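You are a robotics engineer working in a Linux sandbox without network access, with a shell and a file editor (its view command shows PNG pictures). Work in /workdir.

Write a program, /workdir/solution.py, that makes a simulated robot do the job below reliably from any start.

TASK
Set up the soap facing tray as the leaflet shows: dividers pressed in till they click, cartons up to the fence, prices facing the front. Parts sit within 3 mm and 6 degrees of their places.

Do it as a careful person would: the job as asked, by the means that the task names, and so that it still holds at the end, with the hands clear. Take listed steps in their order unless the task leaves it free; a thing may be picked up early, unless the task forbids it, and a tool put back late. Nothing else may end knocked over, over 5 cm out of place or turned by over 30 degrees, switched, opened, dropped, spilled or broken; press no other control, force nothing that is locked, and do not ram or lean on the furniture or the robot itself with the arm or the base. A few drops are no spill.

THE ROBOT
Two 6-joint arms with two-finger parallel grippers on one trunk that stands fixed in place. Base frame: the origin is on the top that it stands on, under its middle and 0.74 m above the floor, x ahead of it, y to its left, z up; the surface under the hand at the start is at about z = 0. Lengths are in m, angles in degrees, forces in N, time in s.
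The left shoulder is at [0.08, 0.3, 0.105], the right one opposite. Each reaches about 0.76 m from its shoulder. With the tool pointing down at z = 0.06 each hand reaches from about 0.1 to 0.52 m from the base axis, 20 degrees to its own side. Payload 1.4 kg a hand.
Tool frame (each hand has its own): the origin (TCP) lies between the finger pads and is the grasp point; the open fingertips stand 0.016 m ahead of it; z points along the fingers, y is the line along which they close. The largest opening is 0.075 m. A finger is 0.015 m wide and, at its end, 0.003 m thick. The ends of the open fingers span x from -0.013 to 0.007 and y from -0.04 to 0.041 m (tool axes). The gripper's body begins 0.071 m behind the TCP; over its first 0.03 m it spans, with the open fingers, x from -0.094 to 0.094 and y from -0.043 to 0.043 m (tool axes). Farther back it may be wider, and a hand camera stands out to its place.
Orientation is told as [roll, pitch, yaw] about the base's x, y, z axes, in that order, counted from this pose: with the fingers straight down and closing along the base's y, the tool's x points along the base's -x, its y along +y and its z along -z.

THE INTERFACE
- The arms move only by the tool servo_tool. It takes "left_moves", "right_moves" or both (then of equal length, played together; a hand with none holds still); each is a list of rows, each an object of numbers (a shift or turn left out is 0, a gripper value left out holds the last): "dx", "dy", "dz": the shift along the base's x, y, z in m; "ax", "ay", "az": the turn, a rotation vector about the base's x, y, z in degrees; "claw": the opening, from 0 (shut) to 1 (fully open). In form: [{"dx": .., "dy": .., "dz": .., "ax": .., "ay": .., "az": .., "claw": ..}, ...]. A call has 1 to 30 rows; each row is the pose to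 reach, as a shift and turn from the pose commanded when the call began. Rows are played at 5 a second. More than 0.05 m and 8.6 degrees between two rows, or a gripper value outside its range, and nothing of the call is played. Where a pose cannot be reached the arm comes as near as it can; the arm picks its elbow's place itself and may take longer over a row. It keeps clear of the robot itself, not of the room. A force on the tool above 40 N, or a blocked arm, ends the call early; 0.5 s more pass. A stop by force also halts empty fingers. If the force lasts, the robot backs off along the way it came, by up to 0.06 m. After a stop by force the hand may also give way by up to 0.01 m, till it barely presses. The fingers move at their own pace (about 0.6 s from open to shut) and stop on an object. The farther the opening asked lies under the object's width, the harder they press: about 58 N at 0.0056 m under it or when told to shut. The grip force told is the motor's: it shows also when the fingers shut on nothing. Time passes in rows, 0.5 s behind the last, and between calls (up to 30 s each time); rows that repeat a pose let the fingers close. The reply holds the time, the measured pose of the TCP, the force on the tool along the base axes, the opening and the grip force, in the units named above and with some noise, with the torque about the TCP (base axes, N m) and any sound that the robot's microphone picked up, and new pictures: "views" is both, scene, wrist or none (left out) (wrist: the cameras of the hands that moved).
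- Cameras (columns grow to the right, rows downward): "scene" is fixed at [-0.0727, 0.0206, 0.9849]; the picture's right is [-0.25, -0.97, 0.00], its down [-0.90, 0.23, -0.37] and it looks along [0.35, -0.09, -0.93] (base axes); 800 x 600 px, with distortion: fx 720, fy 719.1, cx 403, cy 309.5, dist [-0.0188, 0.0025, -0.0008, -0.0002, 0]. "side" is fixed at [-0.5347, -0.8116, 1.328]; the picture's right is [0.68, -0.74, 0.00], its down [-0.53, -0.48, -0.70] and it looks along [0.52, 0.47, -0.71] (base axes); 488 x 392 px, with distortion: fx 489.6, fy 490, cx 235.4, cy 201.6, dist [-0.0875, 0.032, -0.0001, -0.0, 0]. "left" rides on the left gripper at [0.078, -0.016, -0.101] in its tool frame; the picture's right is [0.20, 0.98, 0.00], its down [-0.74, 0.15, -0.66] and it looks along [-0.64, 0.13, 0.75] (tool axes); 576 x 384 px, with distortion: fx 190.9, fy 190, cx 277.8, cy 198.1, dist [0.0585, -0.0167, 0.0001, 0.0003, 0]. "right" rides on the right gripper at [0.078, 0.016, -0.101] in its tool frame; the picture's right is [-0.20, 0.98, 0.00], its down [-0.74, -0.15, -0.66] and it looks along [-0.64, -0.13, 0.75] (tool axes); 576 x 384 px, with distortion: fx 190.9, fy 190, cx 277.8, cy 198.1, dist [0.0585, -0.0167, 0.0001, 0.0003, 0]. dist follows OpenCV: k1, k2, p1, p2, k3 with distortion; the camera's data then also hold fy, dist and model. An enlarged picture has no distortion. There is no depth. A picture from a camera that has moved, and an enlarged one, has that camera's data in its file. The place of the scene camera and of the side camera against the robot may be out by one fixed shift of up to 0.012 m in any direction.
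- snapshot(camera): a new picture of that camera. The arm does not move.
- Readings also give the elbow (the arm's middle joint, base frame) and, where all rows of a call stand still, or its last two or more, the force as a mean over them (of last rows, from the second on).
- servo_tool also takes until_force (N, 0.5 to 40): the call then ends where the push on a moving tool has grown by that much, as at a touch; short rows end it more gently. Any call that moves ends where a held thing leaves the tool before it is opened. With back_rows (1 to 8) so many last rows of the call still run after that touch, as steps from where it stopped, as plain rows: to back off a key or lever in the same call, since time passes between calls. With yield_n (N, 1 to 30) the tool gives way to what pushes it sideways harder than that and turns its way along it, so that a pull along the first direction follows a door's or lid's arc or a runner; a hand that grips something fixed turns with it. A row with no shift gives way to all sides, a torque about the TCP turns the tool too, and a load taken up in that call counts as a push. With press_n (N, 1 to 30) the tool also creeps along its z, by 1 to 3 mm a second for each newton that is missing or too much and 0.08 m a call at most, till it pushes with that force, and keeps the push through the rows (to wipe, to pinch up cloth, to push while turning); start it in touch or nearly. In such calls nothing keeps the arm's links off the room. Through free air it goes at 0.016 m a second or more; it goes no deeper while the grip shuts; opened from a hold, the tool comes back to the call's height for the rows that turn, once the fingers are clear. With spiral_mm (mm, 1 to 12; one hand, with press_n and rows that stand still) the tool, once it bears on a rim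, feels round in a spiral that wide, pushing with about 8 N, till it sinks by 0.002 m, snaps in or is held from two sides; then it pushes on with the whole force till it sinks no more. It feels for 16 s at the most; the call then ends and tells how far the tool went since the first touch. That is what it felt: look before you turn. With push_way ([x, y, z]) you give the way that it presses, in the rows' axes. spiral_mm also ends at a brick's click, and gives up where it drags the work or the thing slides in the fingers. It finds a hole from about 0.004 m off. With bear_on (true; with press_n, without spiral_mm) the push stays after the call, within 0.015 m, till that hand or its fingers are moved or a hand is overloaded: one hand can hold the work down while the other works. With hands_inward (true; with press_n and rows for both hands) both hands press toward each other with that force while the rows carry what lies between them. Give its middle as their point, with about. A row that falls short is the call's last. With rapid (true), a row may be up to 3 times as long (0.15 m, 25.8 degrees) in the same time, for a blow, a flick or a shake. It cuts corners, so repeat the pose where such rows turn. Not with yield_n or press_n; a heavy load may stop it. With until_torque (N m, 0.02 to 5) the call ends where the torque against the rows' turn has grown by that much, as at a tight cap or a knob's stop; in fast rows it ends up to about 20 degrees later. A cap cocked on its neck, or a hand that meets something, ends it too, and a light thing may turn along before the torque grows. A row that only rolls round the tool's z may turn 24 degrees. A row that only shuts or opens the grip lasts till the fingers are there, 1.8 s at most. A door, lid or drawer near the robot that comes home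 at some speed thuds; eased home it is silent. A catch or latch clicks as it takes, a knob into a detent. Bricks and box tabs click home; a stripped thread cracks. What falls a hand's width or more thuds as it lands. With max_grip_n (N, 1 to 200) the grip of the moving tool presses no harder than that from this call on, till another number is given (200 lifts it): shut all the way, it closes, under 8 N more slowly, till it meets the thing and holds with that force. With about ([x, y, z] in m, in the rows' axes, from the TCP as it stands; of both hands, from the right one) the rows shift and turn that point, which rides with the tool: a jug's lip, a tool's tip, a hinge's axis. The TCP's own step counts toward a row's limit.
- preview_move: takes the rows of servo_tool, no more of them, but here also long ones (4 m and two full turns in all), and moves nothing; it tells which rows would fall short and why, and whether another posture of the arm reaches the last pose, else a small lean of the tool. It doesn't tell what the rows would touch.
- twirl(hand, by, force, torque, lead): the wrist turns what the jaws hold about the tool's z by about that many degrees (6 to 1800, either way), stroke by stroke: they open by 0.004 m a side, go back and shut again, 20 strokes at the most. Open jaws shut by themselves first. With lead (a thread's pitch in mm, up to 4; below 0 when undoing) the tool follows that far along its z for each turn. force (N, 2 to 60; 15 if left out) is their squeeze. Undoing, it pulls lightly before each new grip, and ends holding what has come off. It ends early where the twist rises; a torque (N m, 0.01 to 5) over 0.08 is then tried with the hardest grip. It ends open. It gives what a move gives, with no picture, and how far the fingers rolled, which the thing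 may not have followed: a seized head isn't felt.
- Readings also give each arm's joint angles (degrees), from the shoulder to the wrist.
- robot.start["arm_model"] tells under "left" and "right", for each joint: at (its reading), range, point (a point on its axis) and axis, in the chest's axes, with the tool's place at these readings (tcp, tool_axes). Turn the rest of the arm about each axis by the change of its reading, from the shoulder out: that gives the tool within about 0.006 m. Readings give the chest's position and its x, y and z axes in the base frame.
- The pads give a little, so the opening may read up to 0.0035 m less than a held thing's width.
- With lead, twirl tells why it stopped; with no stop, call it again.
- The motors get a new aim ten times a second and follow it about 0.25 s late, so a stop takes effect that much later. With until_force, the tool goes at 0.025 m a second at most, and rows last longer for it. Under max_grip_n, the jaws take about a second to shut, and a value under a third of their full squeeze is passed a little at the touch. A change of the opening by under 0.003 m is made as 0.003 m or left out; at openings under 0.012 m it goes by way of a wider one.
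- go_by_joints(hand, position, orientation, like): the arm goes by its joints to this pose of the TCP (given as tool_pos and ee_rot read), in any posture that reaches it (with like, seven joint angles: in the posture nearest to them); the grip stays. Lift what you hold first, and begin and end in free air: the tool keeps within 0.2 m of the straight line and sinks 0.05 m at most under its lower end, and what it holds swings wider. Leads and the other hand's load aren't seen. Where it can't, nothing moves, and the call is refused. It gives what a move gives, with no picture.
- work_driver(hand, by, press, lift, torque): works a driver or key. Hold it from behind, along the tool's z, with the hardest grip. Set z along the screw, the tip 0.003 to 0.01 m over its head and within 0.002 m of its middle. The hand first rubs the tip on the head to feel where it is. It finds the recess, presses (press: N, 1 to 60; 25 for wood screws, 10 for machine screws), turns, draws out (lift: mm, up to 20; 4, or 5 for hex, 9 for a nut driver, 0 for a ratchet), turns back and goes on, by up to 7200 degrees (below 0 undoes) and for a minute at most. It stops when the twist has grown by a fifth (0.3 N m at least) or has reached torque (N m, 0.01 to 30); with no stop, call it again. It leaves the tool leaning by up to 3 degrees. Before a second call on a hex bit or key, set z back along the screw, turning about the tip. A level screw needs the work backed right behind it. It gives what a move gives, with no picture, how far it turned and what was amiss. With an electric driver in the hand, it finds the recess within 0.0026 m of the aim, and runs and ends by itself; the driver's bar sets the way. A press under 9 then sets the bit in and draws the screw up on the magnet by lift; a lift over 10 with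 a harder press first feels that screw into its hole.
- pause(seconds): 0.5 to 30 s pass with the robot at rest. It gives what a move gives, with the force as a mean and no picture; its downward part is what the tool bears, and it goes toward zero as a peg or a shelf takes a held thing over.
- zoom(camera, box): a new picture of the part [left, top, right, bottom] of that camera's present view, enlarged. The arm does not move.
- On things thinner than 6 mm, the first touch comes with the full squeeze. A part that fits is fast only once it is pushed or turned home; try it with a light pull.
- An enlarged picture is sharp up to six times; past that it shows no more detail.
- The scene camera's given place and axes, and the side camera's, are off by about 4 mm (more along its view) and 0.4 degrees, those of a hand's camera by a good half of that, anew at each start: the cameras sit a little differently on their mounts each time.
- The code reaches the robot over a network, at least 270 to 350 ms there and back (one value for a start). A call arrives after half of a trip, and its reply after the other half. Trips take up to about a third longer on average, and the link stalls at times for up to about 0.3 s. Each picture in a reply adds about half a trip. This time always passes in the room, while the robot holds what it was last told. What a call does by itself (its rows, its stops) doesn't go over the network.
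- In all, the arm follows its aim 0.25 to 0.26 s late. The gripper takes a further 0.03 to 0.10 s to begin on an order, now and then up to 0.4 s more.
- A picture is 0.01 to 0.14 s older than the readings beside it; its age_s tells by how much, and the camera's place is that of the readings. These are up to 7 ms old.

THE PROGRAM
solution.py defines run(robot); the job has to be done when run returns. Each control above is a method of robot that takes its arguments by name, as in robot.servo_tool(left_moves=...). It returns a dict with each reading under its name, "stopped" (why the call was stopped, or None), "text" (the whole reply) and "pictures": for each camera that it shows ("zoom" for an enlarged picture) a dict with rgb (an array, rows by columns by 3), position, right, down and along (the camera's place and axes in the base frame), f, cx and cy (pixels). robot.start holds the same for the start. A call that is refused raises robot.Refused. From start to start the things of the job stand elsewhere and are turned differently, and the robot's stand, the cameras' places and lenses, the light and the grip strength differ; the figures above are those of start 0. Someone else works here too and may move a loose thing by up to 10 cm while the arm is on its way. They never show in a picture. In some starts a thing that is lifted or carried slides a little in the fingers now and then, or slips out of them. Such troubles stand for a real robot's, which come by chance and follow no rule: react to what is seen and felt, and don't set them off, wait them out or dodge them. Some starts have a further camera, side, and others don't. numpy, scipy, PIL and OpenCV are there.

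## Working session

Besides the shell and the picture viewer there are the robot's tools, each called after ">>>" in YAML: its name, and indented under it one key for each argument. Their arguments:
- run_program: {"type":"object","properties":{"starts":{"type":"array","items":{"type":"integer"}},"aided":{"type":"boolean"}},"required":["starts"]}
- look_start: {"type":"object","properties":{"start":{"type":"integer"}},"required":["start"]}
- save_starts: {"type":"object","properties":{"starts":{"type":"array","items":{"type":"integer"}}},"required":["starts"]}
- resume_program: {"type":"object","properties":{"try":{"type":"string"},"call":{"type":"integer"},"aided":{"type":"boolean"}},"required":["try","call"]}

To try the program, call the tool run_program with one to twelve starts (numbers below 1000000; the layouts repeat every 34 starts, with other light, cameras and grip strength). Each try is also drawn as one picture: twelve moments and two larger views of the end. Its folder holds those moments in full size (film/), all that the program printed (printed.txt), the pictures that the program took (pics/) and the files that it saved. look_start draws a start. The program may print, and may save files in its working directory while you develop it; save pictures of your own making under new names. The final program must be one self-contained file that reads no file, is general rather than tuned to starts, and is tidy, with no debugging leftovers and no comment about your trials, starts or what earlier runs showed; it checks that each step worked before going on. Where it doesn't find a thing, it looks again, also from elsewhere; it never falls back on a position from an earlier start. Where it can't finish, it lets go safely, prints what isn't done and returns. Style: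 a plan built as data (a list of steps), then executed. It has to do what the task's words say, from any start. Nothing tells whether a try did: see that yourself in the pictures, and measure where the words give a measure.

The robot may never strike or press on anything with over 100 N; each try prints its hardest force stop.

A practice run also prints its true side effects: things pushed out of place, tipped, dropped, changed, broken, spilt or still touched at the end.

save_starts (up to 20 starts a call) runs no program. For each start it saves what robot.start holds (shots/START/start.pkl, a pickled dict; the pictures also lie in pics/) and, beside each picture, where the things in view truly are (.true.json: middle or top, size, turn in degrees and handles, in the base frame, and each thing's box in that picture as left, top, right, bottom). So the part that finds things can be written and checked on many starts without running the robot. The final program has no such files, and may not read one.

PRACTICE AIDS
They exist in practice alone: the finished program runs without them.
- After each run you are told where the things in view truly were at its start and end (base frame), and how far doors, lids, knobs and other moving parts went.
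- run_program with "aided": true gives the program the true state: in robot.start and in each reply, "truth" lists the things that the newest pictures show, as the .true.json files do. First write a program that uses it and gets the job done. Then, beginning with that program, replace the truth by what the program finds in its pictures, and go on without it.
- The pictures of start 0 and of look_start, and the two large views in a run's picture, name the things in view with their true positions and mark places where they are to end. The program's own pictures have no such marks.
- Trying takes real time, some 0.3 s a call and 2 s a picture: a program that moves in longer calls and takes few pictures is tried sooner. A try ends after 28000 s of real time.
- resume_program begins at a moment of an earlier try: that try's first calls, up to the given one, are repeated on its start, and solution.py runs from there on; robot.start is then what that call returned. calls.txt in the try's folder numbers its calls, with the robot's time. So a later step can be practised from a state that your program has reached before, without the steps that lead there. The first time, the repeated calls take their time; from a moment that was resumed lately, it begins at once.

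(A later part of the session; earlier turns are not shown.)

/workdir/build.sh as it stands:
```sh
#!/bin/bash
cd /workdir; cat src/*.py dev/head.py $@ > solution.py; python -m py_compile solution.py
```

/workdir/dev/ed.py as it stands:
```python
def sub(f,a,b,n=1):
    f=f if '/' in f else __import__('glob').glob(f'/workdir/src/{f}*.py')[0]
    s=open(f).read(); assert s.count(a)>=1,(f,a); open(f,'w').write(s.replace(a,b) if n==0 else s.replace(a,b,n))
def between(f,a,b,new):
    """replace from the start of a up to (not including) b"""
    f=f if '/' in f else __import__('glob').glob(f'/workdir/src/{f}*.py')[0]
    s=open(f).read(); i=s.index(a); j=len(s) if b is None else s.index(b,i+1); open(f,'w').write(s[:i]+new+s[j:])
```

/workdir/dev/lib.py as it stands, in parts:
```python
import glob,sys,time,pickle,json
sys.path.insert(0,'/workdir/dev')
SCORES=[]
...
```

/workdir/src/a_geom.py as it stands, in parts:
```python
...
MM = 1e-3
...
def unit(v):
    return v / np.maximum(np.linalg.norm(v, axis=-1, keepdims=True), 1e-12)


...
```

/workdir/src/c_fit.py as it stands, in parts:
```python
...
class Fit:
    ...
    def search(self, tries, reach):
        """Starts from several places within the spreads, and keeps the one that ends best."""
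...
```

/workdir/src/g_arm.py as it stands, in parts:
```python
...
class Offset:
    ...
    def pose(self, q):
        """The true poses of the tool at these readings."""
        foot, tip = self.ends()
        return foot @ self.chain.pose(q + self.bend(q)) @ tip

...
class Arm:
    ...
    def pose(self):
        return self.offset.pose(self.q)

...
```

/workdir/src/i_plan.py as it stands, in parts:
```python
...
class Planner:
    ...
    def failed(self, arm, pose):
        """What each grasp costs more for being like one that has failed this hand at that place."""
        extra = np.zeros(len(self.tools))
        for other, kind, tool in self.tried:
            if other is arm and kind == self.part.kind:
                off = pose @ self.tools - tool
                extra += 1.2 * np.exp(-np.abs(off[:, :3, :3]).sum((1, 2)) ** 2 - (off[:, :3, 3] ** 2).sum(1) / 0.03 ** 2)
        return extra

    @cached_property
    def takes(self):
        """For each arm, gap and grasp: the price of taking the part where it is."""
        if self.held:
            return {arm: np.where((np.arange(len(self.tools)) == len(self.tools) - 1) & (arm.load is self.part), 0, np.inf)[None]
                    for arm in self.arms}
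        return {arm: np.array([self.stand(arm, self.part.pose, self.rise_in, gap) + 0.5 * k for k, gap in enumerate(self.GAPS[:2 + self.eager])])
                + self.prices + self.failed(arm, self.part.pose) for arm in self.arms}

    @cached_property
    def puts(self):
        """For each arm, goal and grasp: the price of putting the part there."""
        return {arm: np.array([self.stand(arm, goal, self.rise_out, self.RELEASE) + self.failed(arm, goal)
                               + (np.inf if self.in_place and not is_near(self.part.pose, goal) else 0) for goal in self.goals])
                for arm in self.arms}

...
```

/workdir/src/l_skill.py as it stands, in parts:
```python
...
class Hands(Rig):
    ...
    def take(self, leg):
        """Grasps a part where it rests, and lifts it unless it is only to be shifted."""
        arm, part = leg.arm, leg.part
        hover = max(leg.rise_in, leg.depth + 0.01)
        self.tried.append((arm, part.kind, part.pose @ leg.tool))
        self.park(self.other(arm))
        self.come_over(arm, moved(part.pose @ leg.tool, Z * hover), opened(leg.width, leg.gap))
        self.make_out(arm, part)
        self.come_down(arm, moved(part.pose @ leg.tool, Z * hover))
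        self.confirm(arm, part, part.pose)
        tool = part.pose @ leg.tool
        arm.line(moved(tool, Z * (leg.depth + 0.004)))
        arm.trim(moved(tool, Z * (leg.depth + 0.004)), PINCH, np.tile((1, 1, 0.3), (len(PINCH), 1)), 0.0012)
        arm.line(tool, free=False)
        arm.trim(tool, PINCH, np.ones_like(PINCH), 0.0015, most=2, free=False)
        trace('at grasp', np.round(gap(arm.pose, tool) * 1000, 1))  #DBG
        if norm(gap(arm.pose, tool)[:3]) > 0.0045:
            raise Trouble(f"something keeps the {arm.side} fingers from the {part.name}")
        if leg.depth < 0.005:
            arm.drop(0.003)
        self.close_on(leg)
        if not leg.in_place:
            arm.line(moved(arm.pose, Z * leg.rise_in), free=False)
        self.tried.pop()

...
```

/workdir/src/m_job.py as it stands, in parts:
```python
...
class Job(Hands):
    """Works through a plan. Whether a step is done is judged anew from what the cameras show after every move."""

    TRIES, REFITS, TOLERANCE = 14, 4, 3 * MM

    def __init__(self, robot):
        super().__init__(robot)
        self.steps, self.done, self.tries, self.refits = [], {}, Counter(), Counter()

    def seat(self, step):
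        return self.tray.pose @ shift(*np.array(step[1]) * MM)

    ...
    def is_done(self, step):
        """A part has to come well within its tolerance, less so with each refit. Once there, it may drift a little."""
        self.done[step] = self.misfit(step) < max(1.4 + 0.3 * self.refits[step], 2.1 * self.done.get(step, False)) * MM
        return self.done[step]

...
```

```bash
cd /workdir && grep -E "=====|RESULT|slid|dropped|SLID|seated.*(carton|ticket)" runs/026_start30/trace.txt | awk -F'[][]' '$2>=400' | python -c "
import sys,re
last={}
for l in sys.stdin:
    if 'seated' in l:
        m=re.search(r'seated (\w+ \w+) .*true \[(.*?)\].*est-true \[(.*?)\]',l)
        if not m: continue
        t=[float(x) for x in m[2].split()]; k=(m[1],t[1]>-12)
        if k in last and max(abs(a-b) for a,b in zip(last[k],t))<1.1: continue
        last[k]=t
    print(l.rstrip()[:170])
"
python - <<'EOF'
import cv2, numpy as np
ims=[cv2.imread(f'/workdir/runs/026_start6/looks/{k:04d}.jpg') for k in (712,719,720,726,732,733)]
ims=[cv2.resize(i,(600,400)) for i in ims]
cv2.imwrite('/workdir/v/a.png',np.vstack([np.hstack(ims[k:k+3]) for k in (0,3)]))
EOF
awk -F'[][]' '($2>=620 && $2<=645) || ($2>=700 && $2<=765)' runs/026_start6/trace.txt | grep -v "seated" | cut -c1-200
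```

```text
[405] dropped 0 0.46 [-0.5 -0.   9.3 25.6 28.1  3.9] [-1.4  0.4  1.2]
[409] slid [ 1.   0.3 -0.4  3.   1.2 -0.7] [ 0.7  0.  -0.5  0.3  5.2 11.2]
[411] RESULT green ticket False [0.7 0.  0.  0.  0.  0. ]
[416]    seated pink ticket 0.8 0.2 [0.  0.1 0. ]  true [-69.1 -48.9  40. ] tilt 0 est-true [ 0.3 -0.3 -0. ]
[416]    seated green ticket 0.75 0.2 [-0.1  2.3 12.1]  true [ -2. -49.  40.] tilt 0 est-true [ 0.3 -0.4 -0. ]
[416] ===== ('green ticket', (0, -49.4, 40)) 2 878
[432] slid [-1.5  1.  -0.2 -0.2 -0.8  9.2] [-0.7  1.1 -0.1 -3.1 -6.   6.5]
[434] RESULT green ticket False [-0.7  0.   0.   0.   0.   0. ]
[439] ===== ('yellow ticket', (70, -49.4, 40)) 1 920
[479] dropped 0 0.39 [  0.2   1.1  10.7 -29.9  19.3   1.2] [-0.8 -1.6  1.7]
[484] slid [-1.1  1.2  3.5  9.6  6.4  3. ] [-0.6  0.8  3.7  8.6 -0.6 17.1]
[486] RESULT yellow ticket False [-0.6 -0.   0.   0.   0.   0. ]
[491]    seated yellow ticket 0.73 0.2 [-0.2  0.   2.8]  true [ 69.  -50.3  40. ] tilt 0 est-true [ 0.4  0.7 -0. ]
[491] ===== ('pink carton', (-70, -27.6, 50)) 1 1031
[515] dropped 0 0.34 [ 1.1  1.1 -0.6  2.2 16.1  2.3] [-1.4  0.9  1.7]
[522] dropped 0 0.62 [ 0.3  0.1 -0.4  2.6 18.7 -0.1] [-2.9  0.3  0.6]
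[523] slid [ 0.1 -0.4 -0.3 16.6 -2.2 -0.6] [ 0.1 -0.4 -0.3 16.6 -2.2 -0.6]
[525] RESULT pink carton False [ 0.1 -0.4  0.   0.  -0.  -0.6]
[528]    seated pink carton 0.97 0.2 [-2.  -0.4 -2.4]  true [-70.  -29.8  50. ] tilt 0 est-true [ 0.1  0.5 -0. ]
[528] ===== ('pink carton', (-70, -27.6, 50)) 2 1096
[542] dropped 0 0.51 [-0.3 -0.2 -1.   4.4 -5.5 -1.5] [-0.7  0.1  2. ]
[543] slid [-0.3  0.3 -0.8 -7.6 -4.2 -3.1] [-0.3  0.3 -0.8 -7.6 -4.2 -3.1]
[545] RESULT pink carton False [-0.3  0.3  0.  -0.  -0.  -3.1]
[548] ===== ('green carton', (0, -27.6, 50)) 1 1130
[581] dropped 0 0.64 [  0.2   0.4  -0.5 -27.2  10.6  -1.6] [-2.7 -3.5 -0.7]
[584] slid [-0.1 -1.4  0.3 10.6 25.  -4.2] [ 0.7 -0.5  0.6 12.  23.1 -1.7]
[586] RESULT green carton False [ 0.7 -0.5  0.  -0.  -0.  -1.7]
[590]    seated green carton 0.91 0.2 [-1.1 -1.8 -8.4]  true [  1.3 -28.1  50. ] tilt 0 est-true [-0.3 -0.2  0. ]
[590] ===== ('yellow carton', (70, -27.6, 50)) 1 1196
[615] dropped 0 0.3 [  0.8   0.7  -0.7 -14.5  18.4  -1.4] [-0.3  0.4 -0.1]
[621] slid [ 0.6 -2.2  1.1 17.4 11.9 -4.2] [ 0.9 -1.1  2.4 19.7 15.7 16.6]
[623] RESULT yellow carton False [ 0.9 -1.1  0.   0.   0.  16.6]
[627]    seated yellow carton 0.95 0.2 [ -3.   -1.1 -14.1]  true [ 69.3 -30.3  50. ] tilt 0 est-true [ 0.8  0.7 -0. ]
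[627] ===== ('yellow carton', (70, -27.6, 50)) 2 1275
[648] dropped 0 0.61 [ -0.8  -0.9  -1.5   3.6 -24.9   6.5] [-0.8 -0.2  2.3]
[650] slid [ -0.7   0.8  -0.7 -25.1  -3.8   6.4] [ -0.7   0.8  -0.7 -25.1  -3.8   6.4]
[652] RESULT yellow carton False [-0.7  0.8 -0.   0.   0.   6.4]
[657]    seated yellow carton 0.94 0.2 [ 1.6 -2.8  1.5]  true [ 73.5 -27.5  50. ] tilt 0 est-true [ 0.2  0.5 -0. ]
[657] ===== ('yellow carton', (70, -27.6, 50)) 3 1329
[677] dropped 0 0.57 [-0.8 -1.1 -1.  27.5 -2.7  2.1] [-2.8 -4.3  0.3]
[678] slid [ -1.1   0.8  -0.2  -6.1 -27.    2.2] [ -1.1   0.8  -0.2  -6.1 -27.    2.2]
[680] RESULT yellow carton False [-1.1  0.8  0.   0.   0.   2.2]
[685]    seated yellow carton 0.96 0.2 [-1.1  1.   8. ]  true [ 69.3 -29.3  50. ] tilt 0 est-true [ 0.6 -0.2 -0. ]
[685] ===== ('pink carton', (-70, 3.8, 50)) 1 1382
[716] ===== ('pink carton', (-70, 3.8, 50)) 2 1444
[739] dropped 0 0.5 [ 1.8 -0.6 -1.2  7.6  4.3 -1. ] [-2.2  1.2  1.5]
[748] dropped 0 0.66 [ 1.2 -0.4 -1.  13.4  7.  -0.6] [-1.7  1.5  1.7]
[752] slid [ 0.   1.5 -0.9 -6.  12.2  0.5] [ 1.   1.  -0.9 -7.7  8.6  1. ]
[754] RESULT pink carton False [ 1.  1.  0. -0. -0.  1.]
[757]    seated pink carton 0.91 0.2 [-1.5 -0.9 -6.2]  true [-67.9   3.2  50. ] tilt 0 est-true [-0.3  0.1 -0. ]
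[757] ===== ('pink carton', (-70, 3.8, 50)) 3 1533
[772] dropped 0 0.47 [ 0.6  0.8 -0.3 -6.2  7.6  3.5] [-2.6  0.1  1.5]
[773] slid [-0.5  0.7  0.  -8.  -5.8  3.5] [-0.5  0.7  0.  -8.  -5.8  3.5]
[775] RESULT pink carton False [-0.5  0.7 -0.  -0.  -0.   3.5]
[778] ===== ('green carton', (0, 3.8, 50)) 1 1580
[795] SLID
[798] SLID
[805] dropped 0 0.7 [ 0.  -1.7  0.2 25.3  9.8 -0.7] [-0.9  1.5  2.4]
[807] SLID
[812] SLID
[816] dropped 0 0.52 [-0.2 -2.7  0.3 17.   1.4 -6.4] [ 0.1 -0.3  1.8]
[821] slid [ -3.8   0.2   1.    0.5 -15.8  -7.5] [ -1.1   0.2   1.3  -0.8 -25.   -5.2]
[823] RESULT green carton False [-1.1  0.2  0.  -0.  -0.  -5.2]
[827]    seated green carton 0.93 0.2 [-1.7  1.3  5. ]  true [-0.9  2.1 50. ] tilt 0 est-true [ 0.5 -0.   0. ]
[827] ===== ('green carton', (0, 3.8, 50)) 2 1680
[844] dropped 0 0.07 [  0.6  -0.5   2.3  -3.3 -11.2   0.9] [-1.4  1.4  3.6]
[851] slid [ -0.8  -0.5   2.5 -12.8   5.6   0.4] [ -0.3  -0.4   2.6 -10.9   4.2   4.4]
[853] RESULT green carton False [-0.3 -0.4  0.   0.   0.   4.4]
[856]    seated green carton 0.93 0.2 [ 1.2 -0.5  5.3]  true [ 1.3  4.9 50. ] tilt 0 est-true [-0.4  0.4 -0. ]
[856] ===== ('green carton', (0, 3.8, 50)) 3 1742
[869] dropped 0 0.63 [-0.1  0.5 -0.5 17.4  7.6  2. ] [-3.   1.9  1.5]
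[870] slid [  0.4   0.6   0.    6.4 -17.9   0.3] [  0.4   0.6   0.    6.4 -17.9   0.3]
[872] RESULT green carton False [0.4 0.6 0.  0.  0.  0.3]
[875]    seated green carton 0.9 0.2 [-0.9 -0.3  4.7]  true [ 0.1  2.  50. ] tilt 0 est-true [-0.3  0.2  0. ]
[875] ===== ('yellow carton', (70, 3.8, 50)) 1 1788
[904] dropped 0 0.35 [ -0.2   0.3   2.5 -18.2   7.2   0.3] [-0.1 -0.3  0.8]
[906] slid [ 0.1  0.4  2.8 10.  17.5  0.3] [ 0.1  0.4  2.8 10.  17.5  0.3]
[908] RESULT yellow carton False [ 0.1  0.4 -0.   0.   0.   0.3]
[912]    seated yellow carton 0.95 0.2 [-2.3 -0.7 -6.4]  true [70.2  0.7 50. ] tilt 0 est-true [ 0.3  0.4 -0. ]
[912] ===== ('yellow carton', (70, -27.6, 50)) 4 1857
[934] dropped 0 0.52 [ -2.1  -1.3  -0.2  17.3 -19.2   6. ] [3.  3.8 3.6]
[940] dropped 0 0.08 [-1.5 -0.3 -1.1  3.4  1.1  0.9] [-3.  -3.  -0.1]
[944] slid [ 0.5  1.9 -0.7 -1.  -4.9  3.3] [ 0.1  0.9 -0.4 -6.3 -4.2  0.1]
[946] RESULT yellow carton False [ 0.1  0.9 -0.   0.   0.   0.1]
[950] ===== ('yellow carton', (70, 3.8, 50)) 2 1955
[969] dropped 0 0.35 [-1.6 -0.2 -1.2  5.7 -0.9  4.3] [-0.3 -1.3  1.1]
[979] dropped 0 0.36 [ -1.9  -1.5  -0.9  10.1 -11.7   0. ] [ 0.8 -0.7  1.7]
[986] slid [ -1.5   2.3  -0.3 -12.3  -9.4   0. ] [ -1.6   1.5  -0.1 -17.9  -7.7 -15.5]
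[988] RESULT yellow carton False [ -1.6   1.5   0.   -0.   -0.  -15.5]
[993]    seated yellow carton 0.99 0.2 [ 0.6 -0.4 -3. ]  true [72.3  2.6 50. ] tilt 0 est-true [-0.2  0.2  0. ]
[993] ===== ('yellow carton', (70, 3.8, 50)) 3 2034
[1008] dropped 0 0.14 [-0.8 -0.8 -1.5 -7.2 10.4  3.7] [-3.7 -5.1 -0.7]
[1010] slid [-1.   1.5 -0.  10.9  6.5  3.7] [-0.  -0.5  0.6  5.4  1.8 11. ]
[1012] RESULT yellow carton False [-0.  -0.5  0.   0.   0.  11. ]
[1016]    seated yellow carton 0.82 0.2 [-0.2  0.6 11.9]  true [69.4  3.8 50. ] tilt 0 est-true [0.  0.4 0. ]
[620]    trim False 2.04 [ 0.    0.    0.    0.   -0.56 -1.65] [ 39.99  21.5   88.69  55.53  75.14 -46.55]
[621]    trim False 1.17 [ 0.    0.    0.   -0.27  0.    0.79] [ 40.02  21.48  88.68  55.59  74.8  -48.03]
[622]    trim False 0.65 [0.   0.   0.   0.   0.   0.47] [ 40.    21.54  88.59  55.3   74.83 -47.31]
[622] slid [  1.4   0.4  -1.2   4.2 -11.9  12.7] [-0.4 -0.6 -0.8 -0.2 -4.8 -1.2]
[624] RESULT yellow carton False [-0.4 -0.6  0.   0.   0.  -1.2]
[628]    review rail 0.38 210 [-0.2  0.6]
[629] ===== ('pink carton', (-70, 3.8, 50)) 1 1299
[629] route 2.5 pink carton [ 0.474 -0.104  0.036] [('right', [[1.0, 0.0, 0.0], [0.0, -0.17, -0.98], [0.0, 0.0, 0.03]])] [ 0.16  -0.     0.036]  
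[632] look r OK car:0.97/299 sta:0.75/70 car:0.99/246 hand [-0.2 -0.3  1.7 -0.1 -0.2 -0.1] part [ 1.5 -0.3 -0.  -0.1  0.1 -0.2]  true [217.1  82.7  36. ] tilt 0 est-true [ 0.7  0.5 -0. ]
[634] look r OK car:0.96/262 car:0.90/259 hand [-0.8  1.4 -1.5 -0.1  0.2  0.1] part [ 0.2 -0.6  0.   0.   0.1 -0.1]  true [217.1  82.7  36. ] tilt 0 est-true [ 1.3  0.7 -0. ]
[635]    trim False 0.76 [ 0.   -0.16  0.    0.    0.   -0.75] [25.19 40.78 55.57 69.92 90.93  9.12]
[636]    trim False 1.7 [ 0.    0.2   0.    0.25  0.   -0.37] [25.19 40.26 62.17 63.66 90.98  9.21]
[637]    trim False 1.52 [ 0.    0.    0.   -0.19  0.49  0.  ] [25.33 40.39 62.18 64.12 90.95  9.07]
[638]    trim False 3.87 [ 0.    0.45  0.    0.63  0.   -0.48] [25.37 40.37 61.51 63.87 91.41  9.08]
[638] at grasp [-2.5 -1.7 -3.6  6.5 11.9 -3.1]
[638] TROUBLE something keeps the right fingers from the pink carton
[644]    review rail 0.45 210 [0. 0.]
[644] ===== ('pink carton', (-70, 3.8, 50)) 2 1332
[644] route 2.8 pink carton [ 0.475 -0.105  0.036] [('right', [[-0.0, -1.0, -0.0], [0.0, 0.0, -1.0], [0.0, 0.0, 0.03]])] [ 0.19  -0.09   0.036]  
[701]    review rail 0.46 210 [-0.   0.4]
[701] ===== ('green carton', (0, 3.8, 50)) 1 1447
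[701] route 2.9 green carton [ 0.364 -0.172  0.036] [('right', [[1.0, 0.0, 0.0], [0.0, -0.77, -0.64], [0.0, 0.0, 0.03]])] last  
[703] look r OK car:0.98/61 car:0.92/228 hand [-0.8  1.1 -2.3  0.1  0.3  0.2] part [-0.6 -0.6  0.1 -0.   0.1  0.2]  true [283.4 -28.   36. ] tilt 0 est-true [ 0.1 -1.8  0.1]
[705] look r OK car:1.00/21 car:0.88/266 hand [ 0.1  0.2 -0.9  0.   0.1  0. ] part [-0.2 -0.1  0.2 -0.1 -0.  -0.2]  true [283.4 -28.   36. ] tilt 0 est-true [ 0.2 -2.   0.3]
[706]    trim False 0.6 [ 0.   -0.21  0.    0.    0.31  0.62] [ 33.08 -20.55 139.74  11.99 114.27  24.14]
[707]    trim False 0.93 [ 0.    0.    0.    0.17  0.   -0.5 ] [ 33.21 -17.7  144.5    4.29 114.62  24.22]
[707] at grasp [-0.9 -0.8  0.   0.9 -3.8  0.6]
[708] closed 0.0498 0.05
[712]    slip? 0.94 [0.92] [ 0.   0.2  0.2 -0.5 -0.   0.1]
[712] look r FAILED sle:0.89/61 div:0.85/29 sle:0.90/64 div:0.97/19 tra:0.00/8 car:0.94/137 hand [-0.6  1.2 -1.8 -0.1  0.2  0.2] grip [-0.3 -0.1 -0.8 -0.  -0.4  0.1]  true [ -0.8  10.  144. ] tilt 1 e
[713]    slip? 0.94 [0.9] [ 0.   0.   0.1 -0.6  0.   0. ]
[713] look r OK sle:0.90/50 div:0.89/24 div:0.97/20 sle:0.83/51 tra:0.68/25 car:0.94/126 hand [-0.3  1.1 -2.   0.   0.2  0. ] grip [-0.3 -0.1 -0.7 -0.1 -0.2  0.1]  true [ -0.8  10.  144. ] tilt 1 est-
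[713]    trim False 2.2 [-0.45  0.    0.    0.   -0.22  0.24] [ 61.23  36.05  53.74  55.17 130.31  48.97]
[714]    trim False 1.68 [0.   0.   0.   0.   0.57 0.17] [ 60.86  35.96  54.11  54.67 129.83  48.82]
[715]    trim False 1.08 [0.   0.   0.   0.   0.37 0.11] [ 60.99  36.06  54.06  54.71 130.46  49.03]
[716] descent (0.01, 0.062) [ -1.6   1.   -9.1 -17.   11.7   2.6] [3.  7.5 0. ]
[717] descent (0.007, 0.034) [ 0.  -0.6 -4.1 -6.6  7.   2.2] [ 3.3  6.6 -0.2]
[718] descent (0.006, 0.008) [ 0.4 -1.1 -2.7 -3.1 -0.9  0.9] [0.7 2.3 0.1]
[719]    slip? 0.0 [ 0.   -0.04 -0.04 -0.04 -0.04] [-0.1  0.2  1.9 -0.  -0.  -0. ]
[719] look r FAILED car:0.76/71 sle:0.00/3 div:0.30/21 div:0.89/26 tra:0.00/11 car:0.00/5 hand [ 1.9  0.  -1.2 -0.  -0.1 -0.2] grip [ 1.   0.   0.6 -0.1 -0.2  0.1]  true [ 1.2 10.  55. ] tilt 1 est-tr
[720]    slip? 0.0 [ 0.   -0.04 -0.04 -0.04 -0.04] [-0.1  0.2  1.8 -0.  -0.1 -0. ]
[720] look r FAILED car:0.76/72 sle:0.00/3 div:0.21/21 div:0.97/26 tra:0.00/11 car:0.00/5 hand [ 1.6  0.2 -1.5 -0.1 -0.1 -0.1] grip [ 1.   0.   0.6 -0.1 -0.2  0.1]  true [ 1.2 10.  55. ] tilt 1 est-tr
[720] TROUBLE the right camera does not show the green carton and the tray as expected
[724]    inspect tray 0.8 0.2 [ 0.  0. -0.] 
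[724]    review rail 0.46 210 [ 0.1 -0. ]
[724] ===== ('green carton', (0, 3.8, 50)) 2 1502
[724] route 3.2 green carton [ 0.269 -0.411  0.227] [('right', [[1.0, -0.0, -0.0], [-0.0, -0.76, -0.64], [0.0, 0.0, 0.02]])] last  
[726]    slip? 0.95 [0.94] [ 0.   0.   0.1 -0.7 -0.   0. ]
[726] look r FAILED div:0.96/18 sle:0.85/64 div:0.97/22 sta:0.89/234 tra:0.00/0 car:0.95/137 hand [ 0.9  0.1 -1.3 -0.1  0.1 -0. ] grip [-0.3 -0.  -0.8 -0.  -0.4  0.1]  true [  0.3  12.  148. ] tilt 1 
[727]    slip? 0.94 [0.93] [ 0.   0.2  0.2 -0.5 -0.   0. ]
[727] look r OK sle:0.87/53 div:0.90/24 div:0.92/17 sle:0.86/50 tra:0.75/16 car:0.94/126 hand [ 0.1  0.1 -1.   0.   0.1 -0.1] grip [-0.3 -0.1 -0.6 -0.1 -0.1  0.1]  true [  0.3  12.  148. ] tilt 1 est-
[727]    trim False 4.18 [ 0.    0.56  0.   -0.22  0.43  0.  ] [ 61.24  35.63  53.89  54.94 130.93  48.95]
[728]    trim False 0.97 [ 0.    0.    0.   -0.28  0.   -0.14] [ 61.08  36.1   54.09  54.71 131.02  48.96]
[729] descent (0.01, 0.062) [ -1.    0.   -6.2 -12.    6.5  -0.4] [3.4 7.3 0.5]
[730] descent (0.007, 0.034) [ 0.8 -1.  -2.5 -3.7  3.4 -3.5] [2.6 7.1 0.7]
[731] descent (0.006, 0.008) [ 1.4 -1.1  0.6 -0.4 -4.7 -6.3] [1.1 1.4 1.7]
[732]    slip? 0.0 [ 0.93  0.55  0.27 -0.04  0.2 ] [ 0.1 -1.8 -5.9 -3.5 -0.2  0. ]
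[732] SLID
[732] look r FAILED car:0.73/71 sle:0.00/0 div:0.32/20 div:0.85/26 tra:0.00/8 car:0.00/11 hand [ 1.   0.5 -0.8 -0.1 -0.  -0. ] grip [ 0.1 -0.1 -0.2  0.  -0.  -0. ]  true [ 1.3 12.  59. ] tilt 0 est-tr
[733]    slip? 0.0 [ 0.93  0.77  0.08 -0.04  0.19] [-0.3 -1.8 -6.2 -3.3 -0.2  0. ]
[733] SLID
[733] look r FAILED car:0.71/70 sle:0.00/0 div:0.21/21 div:0.94/26 tra:0.00/8 car:0.00/10 hand [ 0.9  0.5 -0.8 -0.1 -0.1 -0. ] grip [-0.4  0.3 -0.1  0.1  0.  -0. ]  true [ 1.3 11.  59. ] tilt 0 est-tr
[733] TROUBLE the right camera does not show the green carton and the tray as expected
[737]    inspect tray 0.8 0.2 [ 0.  0. -0.] 
[737]    review rail 0.42 210 [-0.1 -0.1]
[738] ===== ('green carton', (0, 3.8, 50)) 3 1548
[738] route 3.0 green carton [ 0.269 -0.41   0.224] [('right', [[1.0, -0.0, -0.0], [-0.0, -0.77, -0.64], [0.0, 0.0, 0.02]])] [0.16  0.06  0.036]  
[740]    slip? 1.0 [1.] [ 0.   0.1  0.1 -0.2 -0.   0. ]
[740] look r OK tra:0.64/121 rai:0.50/227 tic:0.97/74 fen:0.78/50 car:1.00/224 hand [ 2.1 -1.7 -2.2 -0.4 -0.  -0.3] grip [-0.2 -0.2 -0.7  0.  -0.1  0. ]  true [  50.5 -224.3  135. ] tilt 1 est-true [-
[742]    slip? 0.97 [0.97] [-0.1  0.1  0.1 -0.5  0.1 -0.1]
[742] look r OK tra:0.76/113 rai:0.50/269 tic:0.87/88 fen:0.86/46 car:0.97/228 hand [ 1.1 -0.4 -0.9  0.   0.1 -0.1] grip [-0.1 -0.2 -0.9 -0.1 -0.2  0.1]  true [  50.4 -227.3   64. ] tilt 0 est-true [-
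[748] look r OK tra:0.70/124 rai:0.45/267 tic:0.92/81 fen:0.78/50 car:0.91/260 hand [-0.3 -0.5 -2.4 -0.1 -0.2  0.3] part [-0.1  0.6  0.4 -0.   0.2  0.2]  true [  48.5 -224.3   36. ] tilt 0 est-true [-
[753]    review rail 0.4 210 [-0.2  0.3]
[754] ===== ('green carton', (0, 3.8, 50)) 4 1586
[754] route 0.6 green carton [0.164 0.061 0.036] [('left', [[-1.0, -0.0, -0.0], [0.0, 0.34, -0.94], [0.0, -0.0, 0.03]])] last  
[757] look l OK tra:0.75/106 rai:0.50/363 fen:0.86/33 car:0.98/260 hand [ 1.3  2.4  0.7  0.1 -0.3  0.1] part [-1.8 -2.9 -0.   0.  -0.   0.2]  true [  48.5 -224.3   36. ] tilt 0 est-true [-0.5 -1.7  0.
[759] look l OK tra:0.77/105 rai:0.39/321 fen:0.90/12 car:0.98/270 hand [ 0.1  0.4 -0.3  0.   0.1  0. ] part [-0.1 -0.5  0.   0.  -0.   0.2]  true [  48.5 -224.3   36. ] tilt 0 est-true [-0.1 -1.7  0.
[760]    trim False 1.41 [ 0.   0.   0.   0.  -0.5  0. ] [ 67.19  -9.39 120.07  49.18  81.76 -22.09]
[761]    trim False 0.11 [0. 0. 0. 0. 0. 0.] [ 67.27  -9.36 120.02  49.22  81.42 -21.93]
[762]    trim False 0.5 [0.   0.   0.   0.   0.3  0.57] [ 67.73  -8.23 125.41  42.61  81.94 -21.86]
[762] at grasp [ 0.3  0.5 -0.4 -1.6  0.7  1.2]
[763] closed 0.0498 0.05
```

View /workdir/v/a.png

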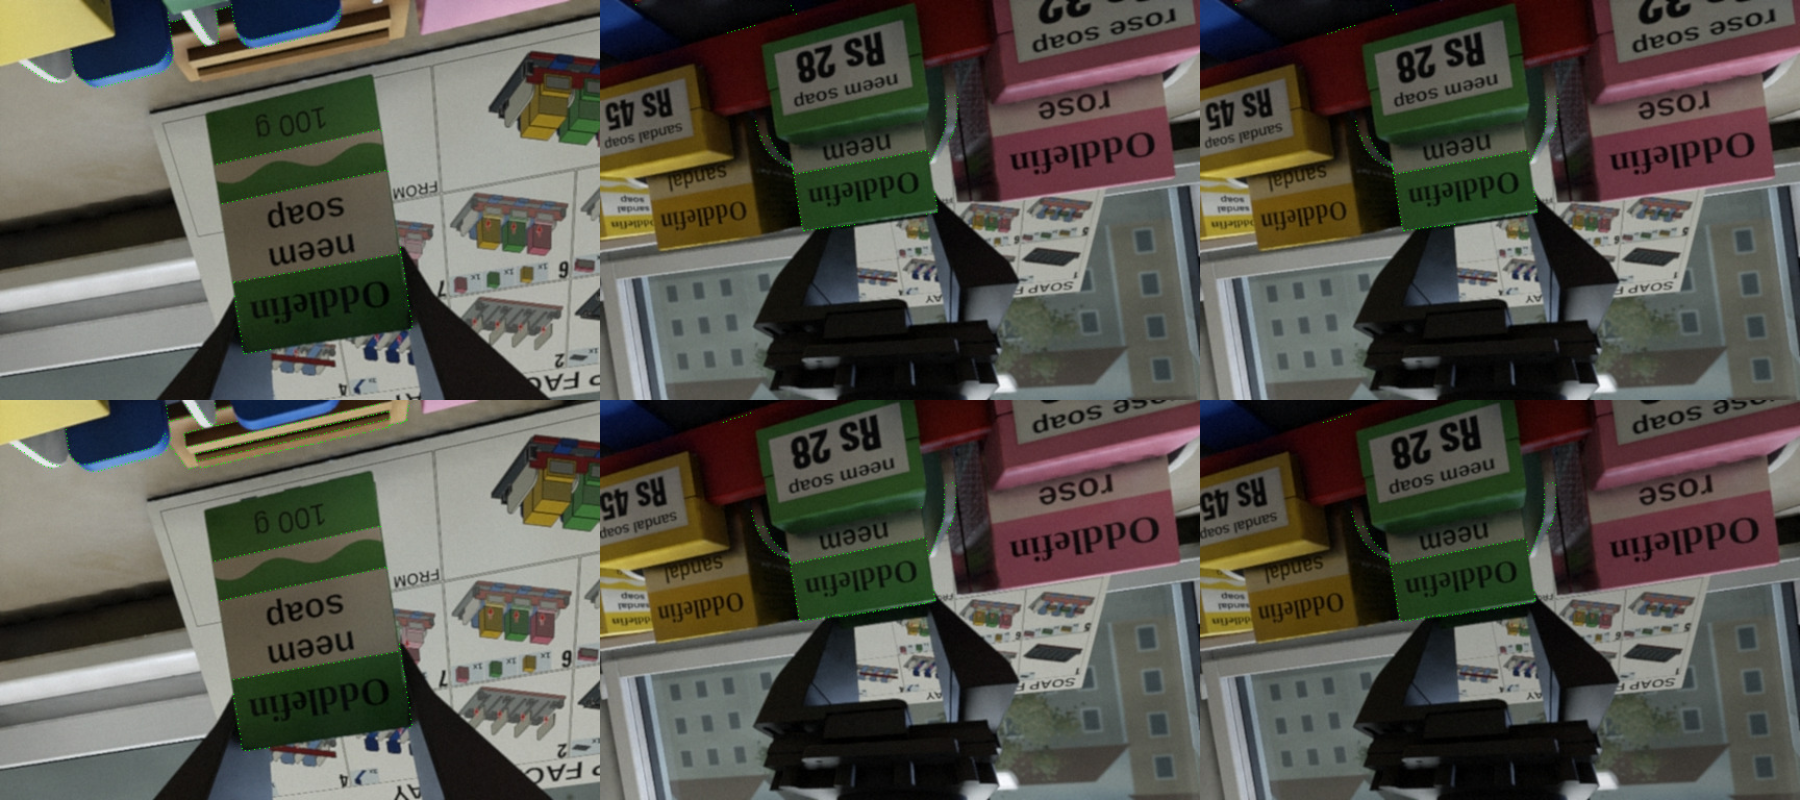

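```bash
cd /workdir && export OMP_NUM_THREADS=1 && cat > /tmp/p.py <<'EOF'
import sys; sys.path.insert(0,'/workdir/dev')
from ed import *
sub('i_','''    @cached_property
    def takes(self):''','''    def hidden(self, arm, pose):
        """What each grasp costs more for putting the hand's camera so low that neighbours hide the part."""
        sight = unit(pose[:3, :3] @ self.tools[:, :3, :3] @ arm.mount[:3, 3])
        return 9 * (0.35 - sight[:, 2]).clip(0)

    @cached_property
    def takes(self):''')
sub('i_','''self.RELEASE) + self.failed(arm, goal)
''','''self.RELEASE) + self.failed(arm, goal) + self.hidden(arm, goal)
''')
sub('m_','TRIES, REFITS, TOLERANCE = 14, 4, 3 * MM','TRIES, REFITS, TOLERANCE = 16, 7, 3 * MM')
sub('m_','max(1.4 + 0.3 * self.refits[step], 2.1','max(min(1.4 + 0.3 * self.refits[step], 2.5), 2.1')
sub('l_','0.0015, most=2, free=False)','0.0015, most=3, free=False)')
EOF
cat dev/t_plan.py; grep -n "def unit" -A3 src/a_geom.py; (cd dev; SEED=1 python t_plan.py 0 2 4 6 8 10 12 14 16 18 20 22 24 26 28 30 32 > /tmp/pa0.txt & SEED=1 python t_plan.py 1 3 5 7 9 11 13 15 17 19 21 23 25 27 29 31 33 > /tmp/pa1.txt; wait); python /tmp/p.py && ./build.sh; head -5 /tmp/pa0.txt | cut -c1-300
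```

```text
from lib import *
import os
def park(a): return a.chain.solve(shift(.06,.3*a.sign,0)@turn(Z,105*DEG*a.sign)@frame(rot(Y*-30*DEG)@TOOL_DOWN,[.25,0,.25]))
def load(s):
    L,cl=pickle.load(open(f'/workdir/parked/w{s}.pkl','rb')); things=[Thing(n,p) for n,p in L]; C=Clutter()
    if cl: C.__dict__.update(cl)
    arms=[Arm(None,start(s),h) for h in('left','right')]; rng=np.random.default_rng(int(os.environ.get('SEED',0))*100+s)
    for a in arms:
        a.q=park(a)
        if 'SEED' in os.environ: a.offset.state[:10]=rng.normal(size=10)*Offset.SPREAD[:10]
    return things,C,arms
if __name__=='__main__':
  for s in map(int,sys.argv[1:]):
    things,C,arms=load(s); tray=[t for t in things if t.name=='tray'][0]; done=[]; msg=''; t0=time.time(); seat=lambda at:tray.pose@shift(*np.array(at)*MM)
    for stage in PLAN:
      for name,at in sorted(stage,key=lambda st:-np.mean([norm(t.place-seat(st[1])[:3,3]) for t in things if t.name==st[0]]) if len({x[0] for x in stage})==1 else 0):
        goal=seat(at); msg+=' '+name.split()[-1][0]+':'
        for k in range(5):
            free=[t for t in things if t.name==name and t not in done]; loose=[t for t in things if t.kind in HOLDS and t not in done]
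            for P in sorted((Planner(arms,things,C,[],p,goal) for p in free),key=lambda P:(P.direct[0],norm(P.part.place-goal[:3,3]))):
                price,legs=P.route(loose)
                if legs: break
            if not legs: msg+='FAIL'; part=P.part; break
            part=legs[0].part
            msg+=('('+part.kind+')')*(part is not P.part)+''.join(l.arm.side[0].upper() for l in legs)+f'{price:.1f}'*int(price>3)
            for l in legs: trace(name,l.arm.side,'w',l.width,'gap',l.gap,'rise',l.rise_in,l.rise_out,'tool z',np.round(l.tool[:3,2],2),'at',np.round(l.tool[:3,3]*1000),'to',np.round(l.to[:3,3],3),np.round((l.to@l.tool)[:3,2],2))
            part.pose=legs[-1].to
            if legs[-1].is_last: break
            msg+='>'+(legs[-1].holder.name+'>' if legs[-1].holder else '')
        part.pose=goal; done.append(part)
    print(s,f'{time.time()-t0:.0f}s',msg,flush=True)
17:def unit(v):
18-    return v / np.maximum(np.linalg.norm(v, axis=-1, keepdims=True), 1e-12)
19-
20-
0 10s  d:L>tray>R d:L d:L d:L s:L s:L s:L f:R t:RL t:LR t:LR c:R c:R c:R c:R c:R c:R
2 9s  d:L d:L d:L d:L s:L s:L s:L f:L t:RL4.1 t:RL t:RL c:L c:R c:R c:R3.5>L c:R c:R>L
4 8s  d:L d:L d:L d:L s:L s:L s:L f:R t:RL t:RL4.2 t:LR c:R c:R c:R c:R3.2 c:R c:R
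6 9s  d:L d:L d:L d:L s:L s:L s:L f:L t:RL4.7 t:RL4.2 t:LR c:L c:L c:R c:R>L c:R c:R
8 8s  d:L d:L d:L d:L s:L s:L s:L f:L t:RL t:LR t:LR c:L c:L c:R c:L c:R c:R
numpy/_core/fromnumeric.py:3860: RuntimeWarning: Mean of empty slice.
  return _methods._mean(a, axis=axis, dtype=dtype,
numpy/_core/_methods.py:144: RuntimeWarning: invalid value encountered in scalar divide
  ret = ret.dtype.type(ret / rcount)
```

```bash
cd /workdir/dev && export OMP_NUM_THREADS=1 && (SEED=1 python t_plan.py 0 2 4 6 8 10 12 14 16 18 20 22 24 26 28 30 32 > /tmp/pb0.txt & SEED=1 python t_plan.py 1 3 5 7 9 11 13 15 17 19 21 23 25 27 29 31 33 > /tmp/pb1.txt; wait); cat /tmp/pa0.txt /tmp/pa1.txt | sort -n | cut -c1-220 > /tmp/pa.txt;  cat /tmp/pb0.txt /tmp/pb1.txt | sort -n | cut -c1-220 > /tmp/pb.txt; paste -d'\n' /tmp/pa.txt /tmp/pb.txt | head -80
```

```text
0 10s  d:L>tray>R d:L d:L d:L s:L s:L s:L f:R t:RL t:LR t:LR c:R c:R c:R c:R c:R c:R
0 9s  d:L>tray>R d:L d:L d:L s:L s:L s:L f:R t:RL t:LR t:LR c:R c:R c:R c:R c:R c:R
1 10s  d:L>tray>R d:L d:L d:L s:L s:L s:L f:R t:RL t:LR t:LR c:L c:R c:R c:R c:R c:R
1 10s  d:L>tray>R d:L d:L d:L s:L s:L s:L f:R t:RL t:LR t:LR c:L c:R c:R c:R c:R c:R
2 9s  d:L d:L d:L d:L s:L s:L s:L f:L t:RL4.1 t:RL t:RL c:L c:R c:R c:R3.5>L c:R c:R>L
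2 10s  d:L d:L d:L d:L s:L s:L s:L f:L t:RL4.1 t:RL t:RL c:L c:R c:R c:R3.5>L c:R>L c:R>L
3 7s  d:R d:L d:L d:L s:L s:L s:L f:L t:R t:LR t:RL c:R c:R c:R c:R c:R c:R
3 7s  d:R d:L d:L d:L s:L s:L s:L f:L t:R t:LR t:RL c:R c:R c:R c:R c:R c:R
4 8s  d:L d:L d:L d:L s:L s:L s:L f:R t:RL t:RL4.2 t:LR c:R c:R c:R c:R3.2 c:R c:R
4 8s  d:L d:L d:L d:L s:L s:L s:L f:L t:RL t:RL4.2 t:LR c:R c:R c:R c:R>L c:R c:R
5 14s  d:L d:L d:L d:L s:L s:L s:L7.0>L f:L t:RL t:RL t:RL c:L c:R c:R c:R3.0>L c:L c:R
5 13s  d:L d:L d:L d:L s:L s:L s:L7.0>L f:L t:RL t:RL t:RL c:L c:R c:R c:R3.0>L c:L c:R
6 9s  d:L d:L d:L d:L s:L s:L s:L f:L t:RL4.7 t:RL4.2 t:LR c:L c:L c:R c:R>L c:R c:R
6 10s  d:L d:L d:L d:L s:L s:L s:L f:L t:RL4.7 t:RL4.2 t:LR c:L c:L c:R c:R>L c:R>L c:R
7 14s  d:R d:R d:R d:R s:R s:R s:L>R f:R t:(carton)R6.2>R4.2>LR t:LR t:LR c:R c:R c:R c:L5.8>R c:R c:R
7 13s  d:R d:R d:R d:R s:R s:R s:L>R f:R t:(carton)R6.2>R4.2>LR t:LR t:LR c:R c:R c:R c:L5.8>R c:R c:R
8 8s  d:L d:L d:L d:L s:L s:L s:L f:L t:RL t:LR t:LR c:L c:L c:R c:L c:R c:R
8 7s  d:L d:L d:L d:L s:L s:L s:L f:L t:RL t:LR t:LR c:L c:L c:R c:L c:R c:R
9 9s  d:L d:L d:L d:L s:L s:L s:L f:R t:RL3.1 t:RL t:RL c:R c:R c:R c:R c:R c:R
9 8s  d:L d:L d:L d:L s:L s:L s:L f:L t:RL3.1 t:RL t:RL c:R c:R c:R c:R c:R c:R
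10 8s  d:L d:L d:L d:L s:L s:L s:L f:R t:RL4.3 t:LR t:LR c:R c:R c:R c:R c:R c:R
10 7s  d:L>tray>R d:L d:L d:L s:L3.0 s:L s:L f:R t:RL4.3 t:LR t:LR c:R c:R c:R c:R c:R c:R
11 11s  d:L d:L d:L d:L s:L s:L s:L f:L t:RL6.0 t:RL t:RL c:L c:R c:R c:R>L c:L c:R>L
11 10s  d:L d:L d:L d:L s:L s:L s:L f:L t:RL6.0 t:RL t:RL c:L c:R c:R c:R>L c:L c:R>L
12 8s  d:L d:L d:L d:L s:L s:L s:L f:R t:RL3.1 t:LR t:RL c:R c:R c:R c:R c:R c:R
12 7s  d:L d:L d:L d:L s:L s:L s:L f:R t:RL3.1 t:LR t:RL c:R c:R c:R c:R3.2 c:R c:R
13 10s  d:L>tray>R d:L d:L>rack>L d:L>rack>L s:L s:L s:L f:L t:RL t:RL t:RL3.1 c:R c:R c:R c:R c:R c:R
13 9s  d:L>tray>R d:L d:L>rack>L d:L>rack>L s:L s:L s:L f:L t:RL t:RL t:RL3.1 c:R c:R c:R c:R c:R c:R
14 7s  d:L d:L d:L d:L s:L s:L s:L f:R t:RL4.3 t:RL4.9 t:RL c:L c:R c:R c:L c:R c:R
14 7s  d:L d:L d:L d:L s:L s:L s:L f:R t:RL4.3 t:RL4.9 t:RL c:L c:R c:R c:R>L c:R c:R
15 7s  d:L d:L d:L d:L s:L s:L s:L f:L t:RL t:R t:LR c:R c:R c:R c:L c:R c:R
15 7s  d:L d:L d:L d:L s:L s:L s:L f:L t:RL t:R t:LR c:R c:R c:R c:L c:R c:R
16 6s  d:L d:L d:L d:L s:L s:L s:L f:L t:RL t:R t:L c:L c:R c:R c:L c:R c:R
16 6s  d:L d:L d:L d:L s:L s:L s:L f:L t:RL t:R t:L c:L c:R c:R c:L c:R c:R
17 8s  d:L d:L d:L d:L s:L s:L s:L f:R t:LR t:LR t:RL c:R c:R c:R c:R c:R c:R
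17 8s  d:L d:L d:L d:L s:L s:L s:L f:R t:LR t:LR t:RL c:R c:R c:R c:R c:R c:R
18 10s  d:L d:L d:L d:L s:L s:L s:L f:L t:RL t:LR t:LR4.1 c:L c:R c:R c:R>L c:R c:R3.4>R
18 10s  d:L d:L d:L d:L s:L s:L s:L f:L t:RL t:LR t:LR4.1 c:L c:R c:R c:R>L c:R c:R3.4>R
19 8s  d:L d:L d:L d:L>rack>L s:L s:L s:L f:L t:LR5.0 t:RL t:RL c:R c:R c:R c:R>L c:R c:L
19 8s  d:L d:L d:L d:L>rack>L s:L s:L s:L f:L t:LR5.0 t:RL t:RL c:R c:R c:R c:R>L c:R c:L
20 7s  d:L d:L d:L d:L s:L s:L s:L f:R t:RL3.4 t:LR t:LR c:L c:R c:R c:R c:R c:R
20 7s  d:L d:L d:L d:L s:L s:L s:L f:R t:RL3.4 t:LR t:LR c:L c:R c:R c:R c:R c:R
21 8s  d:L d:L d:L d:L s:L s:L s:L f:L t:LR t:(carton)R6.7>RL4.8 t:LR3.7 c:R c:R c:R c:R c:R c:R
21 8s  d:L d:L d:L d:L s:L s:L s:L f:L t:LR t:(carton)R5.9>RL3.9 t:LR3.7 c:R c:R c:R c:R c:R c:R
22 9s  d:R d:R d:R d:R s:L s:L s:L f:L t:RL3.3 t:RL t:LR c:L c:L c:R c:R>L c:R c:R
22 10s  d:R d:R d:R d:R s:L s:L s:L f:L t:RL3.3 t:RL t:LR c:L c:L c:R c:R>L c:R>L c:R
23 10s  d:L d:L d:L d:L s:L s:L s:L f:L t:LR t:RL t:LR c:L c:L c:R c:R>L c:R c:R
23 9s  d:L d:L d:L d:L s:L s:L s:L f:L t:LR t:RL t:LR c:L c:L c:R c:R>L c:R c:R
24 10s  d:L d:L d:L d:L s:L s:L s:L f:L t:LR t:(carton)R4.6>RL t:RL c:R c:R c:R c:R c:R c:R
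24 10s  d:L d:L d:L d:L s:L s:L s:L f:L t:LR t:(carton)R4.6>RL t:RL c:R c:R c:R c:R c:R c:R
25 10s  d:L d:L d:L d:L s:L s:L s:L>L f:R t:RL t:RL4.0 t:LR3.9 c:R c:R c:R c:R c:R c:R>R
25 9s  d:L d:L d:L d:L s:L s:L s:L>L f:R t:RL t:RL4.0 t:LR3.9 c:R c:R c:R c:R c:R c:R>R
26 8s  d:L d:L d:L d:L s:L s:L s:L f:L t:RL t:LR t:RL c:R c:R c:R c:R c:R c:R
26 8s  d:L d:L d:L d:L s:L s:L s:L f:L t:RL t:LR t:RL c:R c:R c:R c:R c:R c:R
27 9s  d:R d:L d:L d:L s:L s:L s:L3.1>L f:L t:LR t:RL5.6 t:RL c:R c:R c:R c:R c:R c:R
27 8s  d:R d:L d:L d:L s:L s:L s:L3.1>L f:L t:LR t:RL5.6 t:RL c:R c:R c:R c:R c:R c:R
28 5s  d:L d:L d:L d:L s:L s:L s:L f:L t:RL3.9 t:R t:R c:L c:L c:R c:L c:R c:R
28 7s  d:L d:L d:L d:L s:L s:L s:L f:L t:RL3.9 t:R t:R c:L c:L c:R c:R>L c:R c:R
29 8s  d:L d:L d:L d:L s:L s:L s:L f:L t:RL t:LR t:LR c:L c:R c:R c:R c:R c:R
29 7s  d:L d:L d:L d:L s:L s:L s:L f:L t:RL t:LR t:LR c:L c:R c:R c:R c:R c:R
30 10s  d:L d:L d:L d:L s:L s:L s:L f:L t:LR4.1 t:RL3.4 t:LR4.5 c:L c:R c:L c:(carton)R5.5>R3.5>L c:R c:R
30 9s  d:L d:L d:L d:L s:L s:L s:L f:L t:LR4.2 t:RL3.4 t:LR4.5 c:L c:R c:L c:(carton)R5.5>R3.5>L c:R3.1 c:R
31 9s  d:L d:L d:L d:L s:L s:L s:L f:R t:RL t:LR t:RL3.1 c:R c:R c:R c:R c:R c:R
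31 8s  d:L d:L d:L d:L s:L s:L s:L f:R t:RL t:LR t:RL3.1 c:R c:R c:R c:R c:R c:R
32 8s  d:L d:L d:L d:L s:L s:L s:L f:L t:RL t:RL t:LR c:L c:L c:R c:L c:R c:R
32 8s  d:L d:L d:L d:L s:L s:L s:L f:L t:RL t:RL t:LR c:L c:L c:R c:L c:R>L c:R
33 10s  d:L d:L d:L d:L s:L s:L s:L f:L t:RL t:R4.3>RL t:RL c:L c:L c:R c:L c:R c:R
33 10s  d:L d:L d:L d:L s:L s:L s:L f:L t:RL t:RL5.1 t:RL c:L c:L c:R c:L c:R>L c:R
numpy/_core/fromnumeric.py:3860: RuntimeWarning: Mean of empty slice.
  return _methods._mean(a, axis=axis, dtype=dtype,
numpy/_core/_methods.py:144: RuntimeWarning: invalid value encountered in scalar divide
  ret = ret.dtype.type(ret / rcount)
```

```bash
cd /workdir && cat > /tmp/p.py <<'EOF'
import sys; sys.path.insert(0,'/workdir/dev')
from ed import *
sub('i_','so low that neighbours hide the part.','so low that the other cartons hide this one.')
sub('i_','return 9 * (0.35 - sight[:, 2]).clip(0)','return 9 * (0.35 - sight[:, 2]).clip(0) * (self.part.kind == "carton")')
EOF
python /tmp/p.py && ./build.sh
```

```text
(no output)
```

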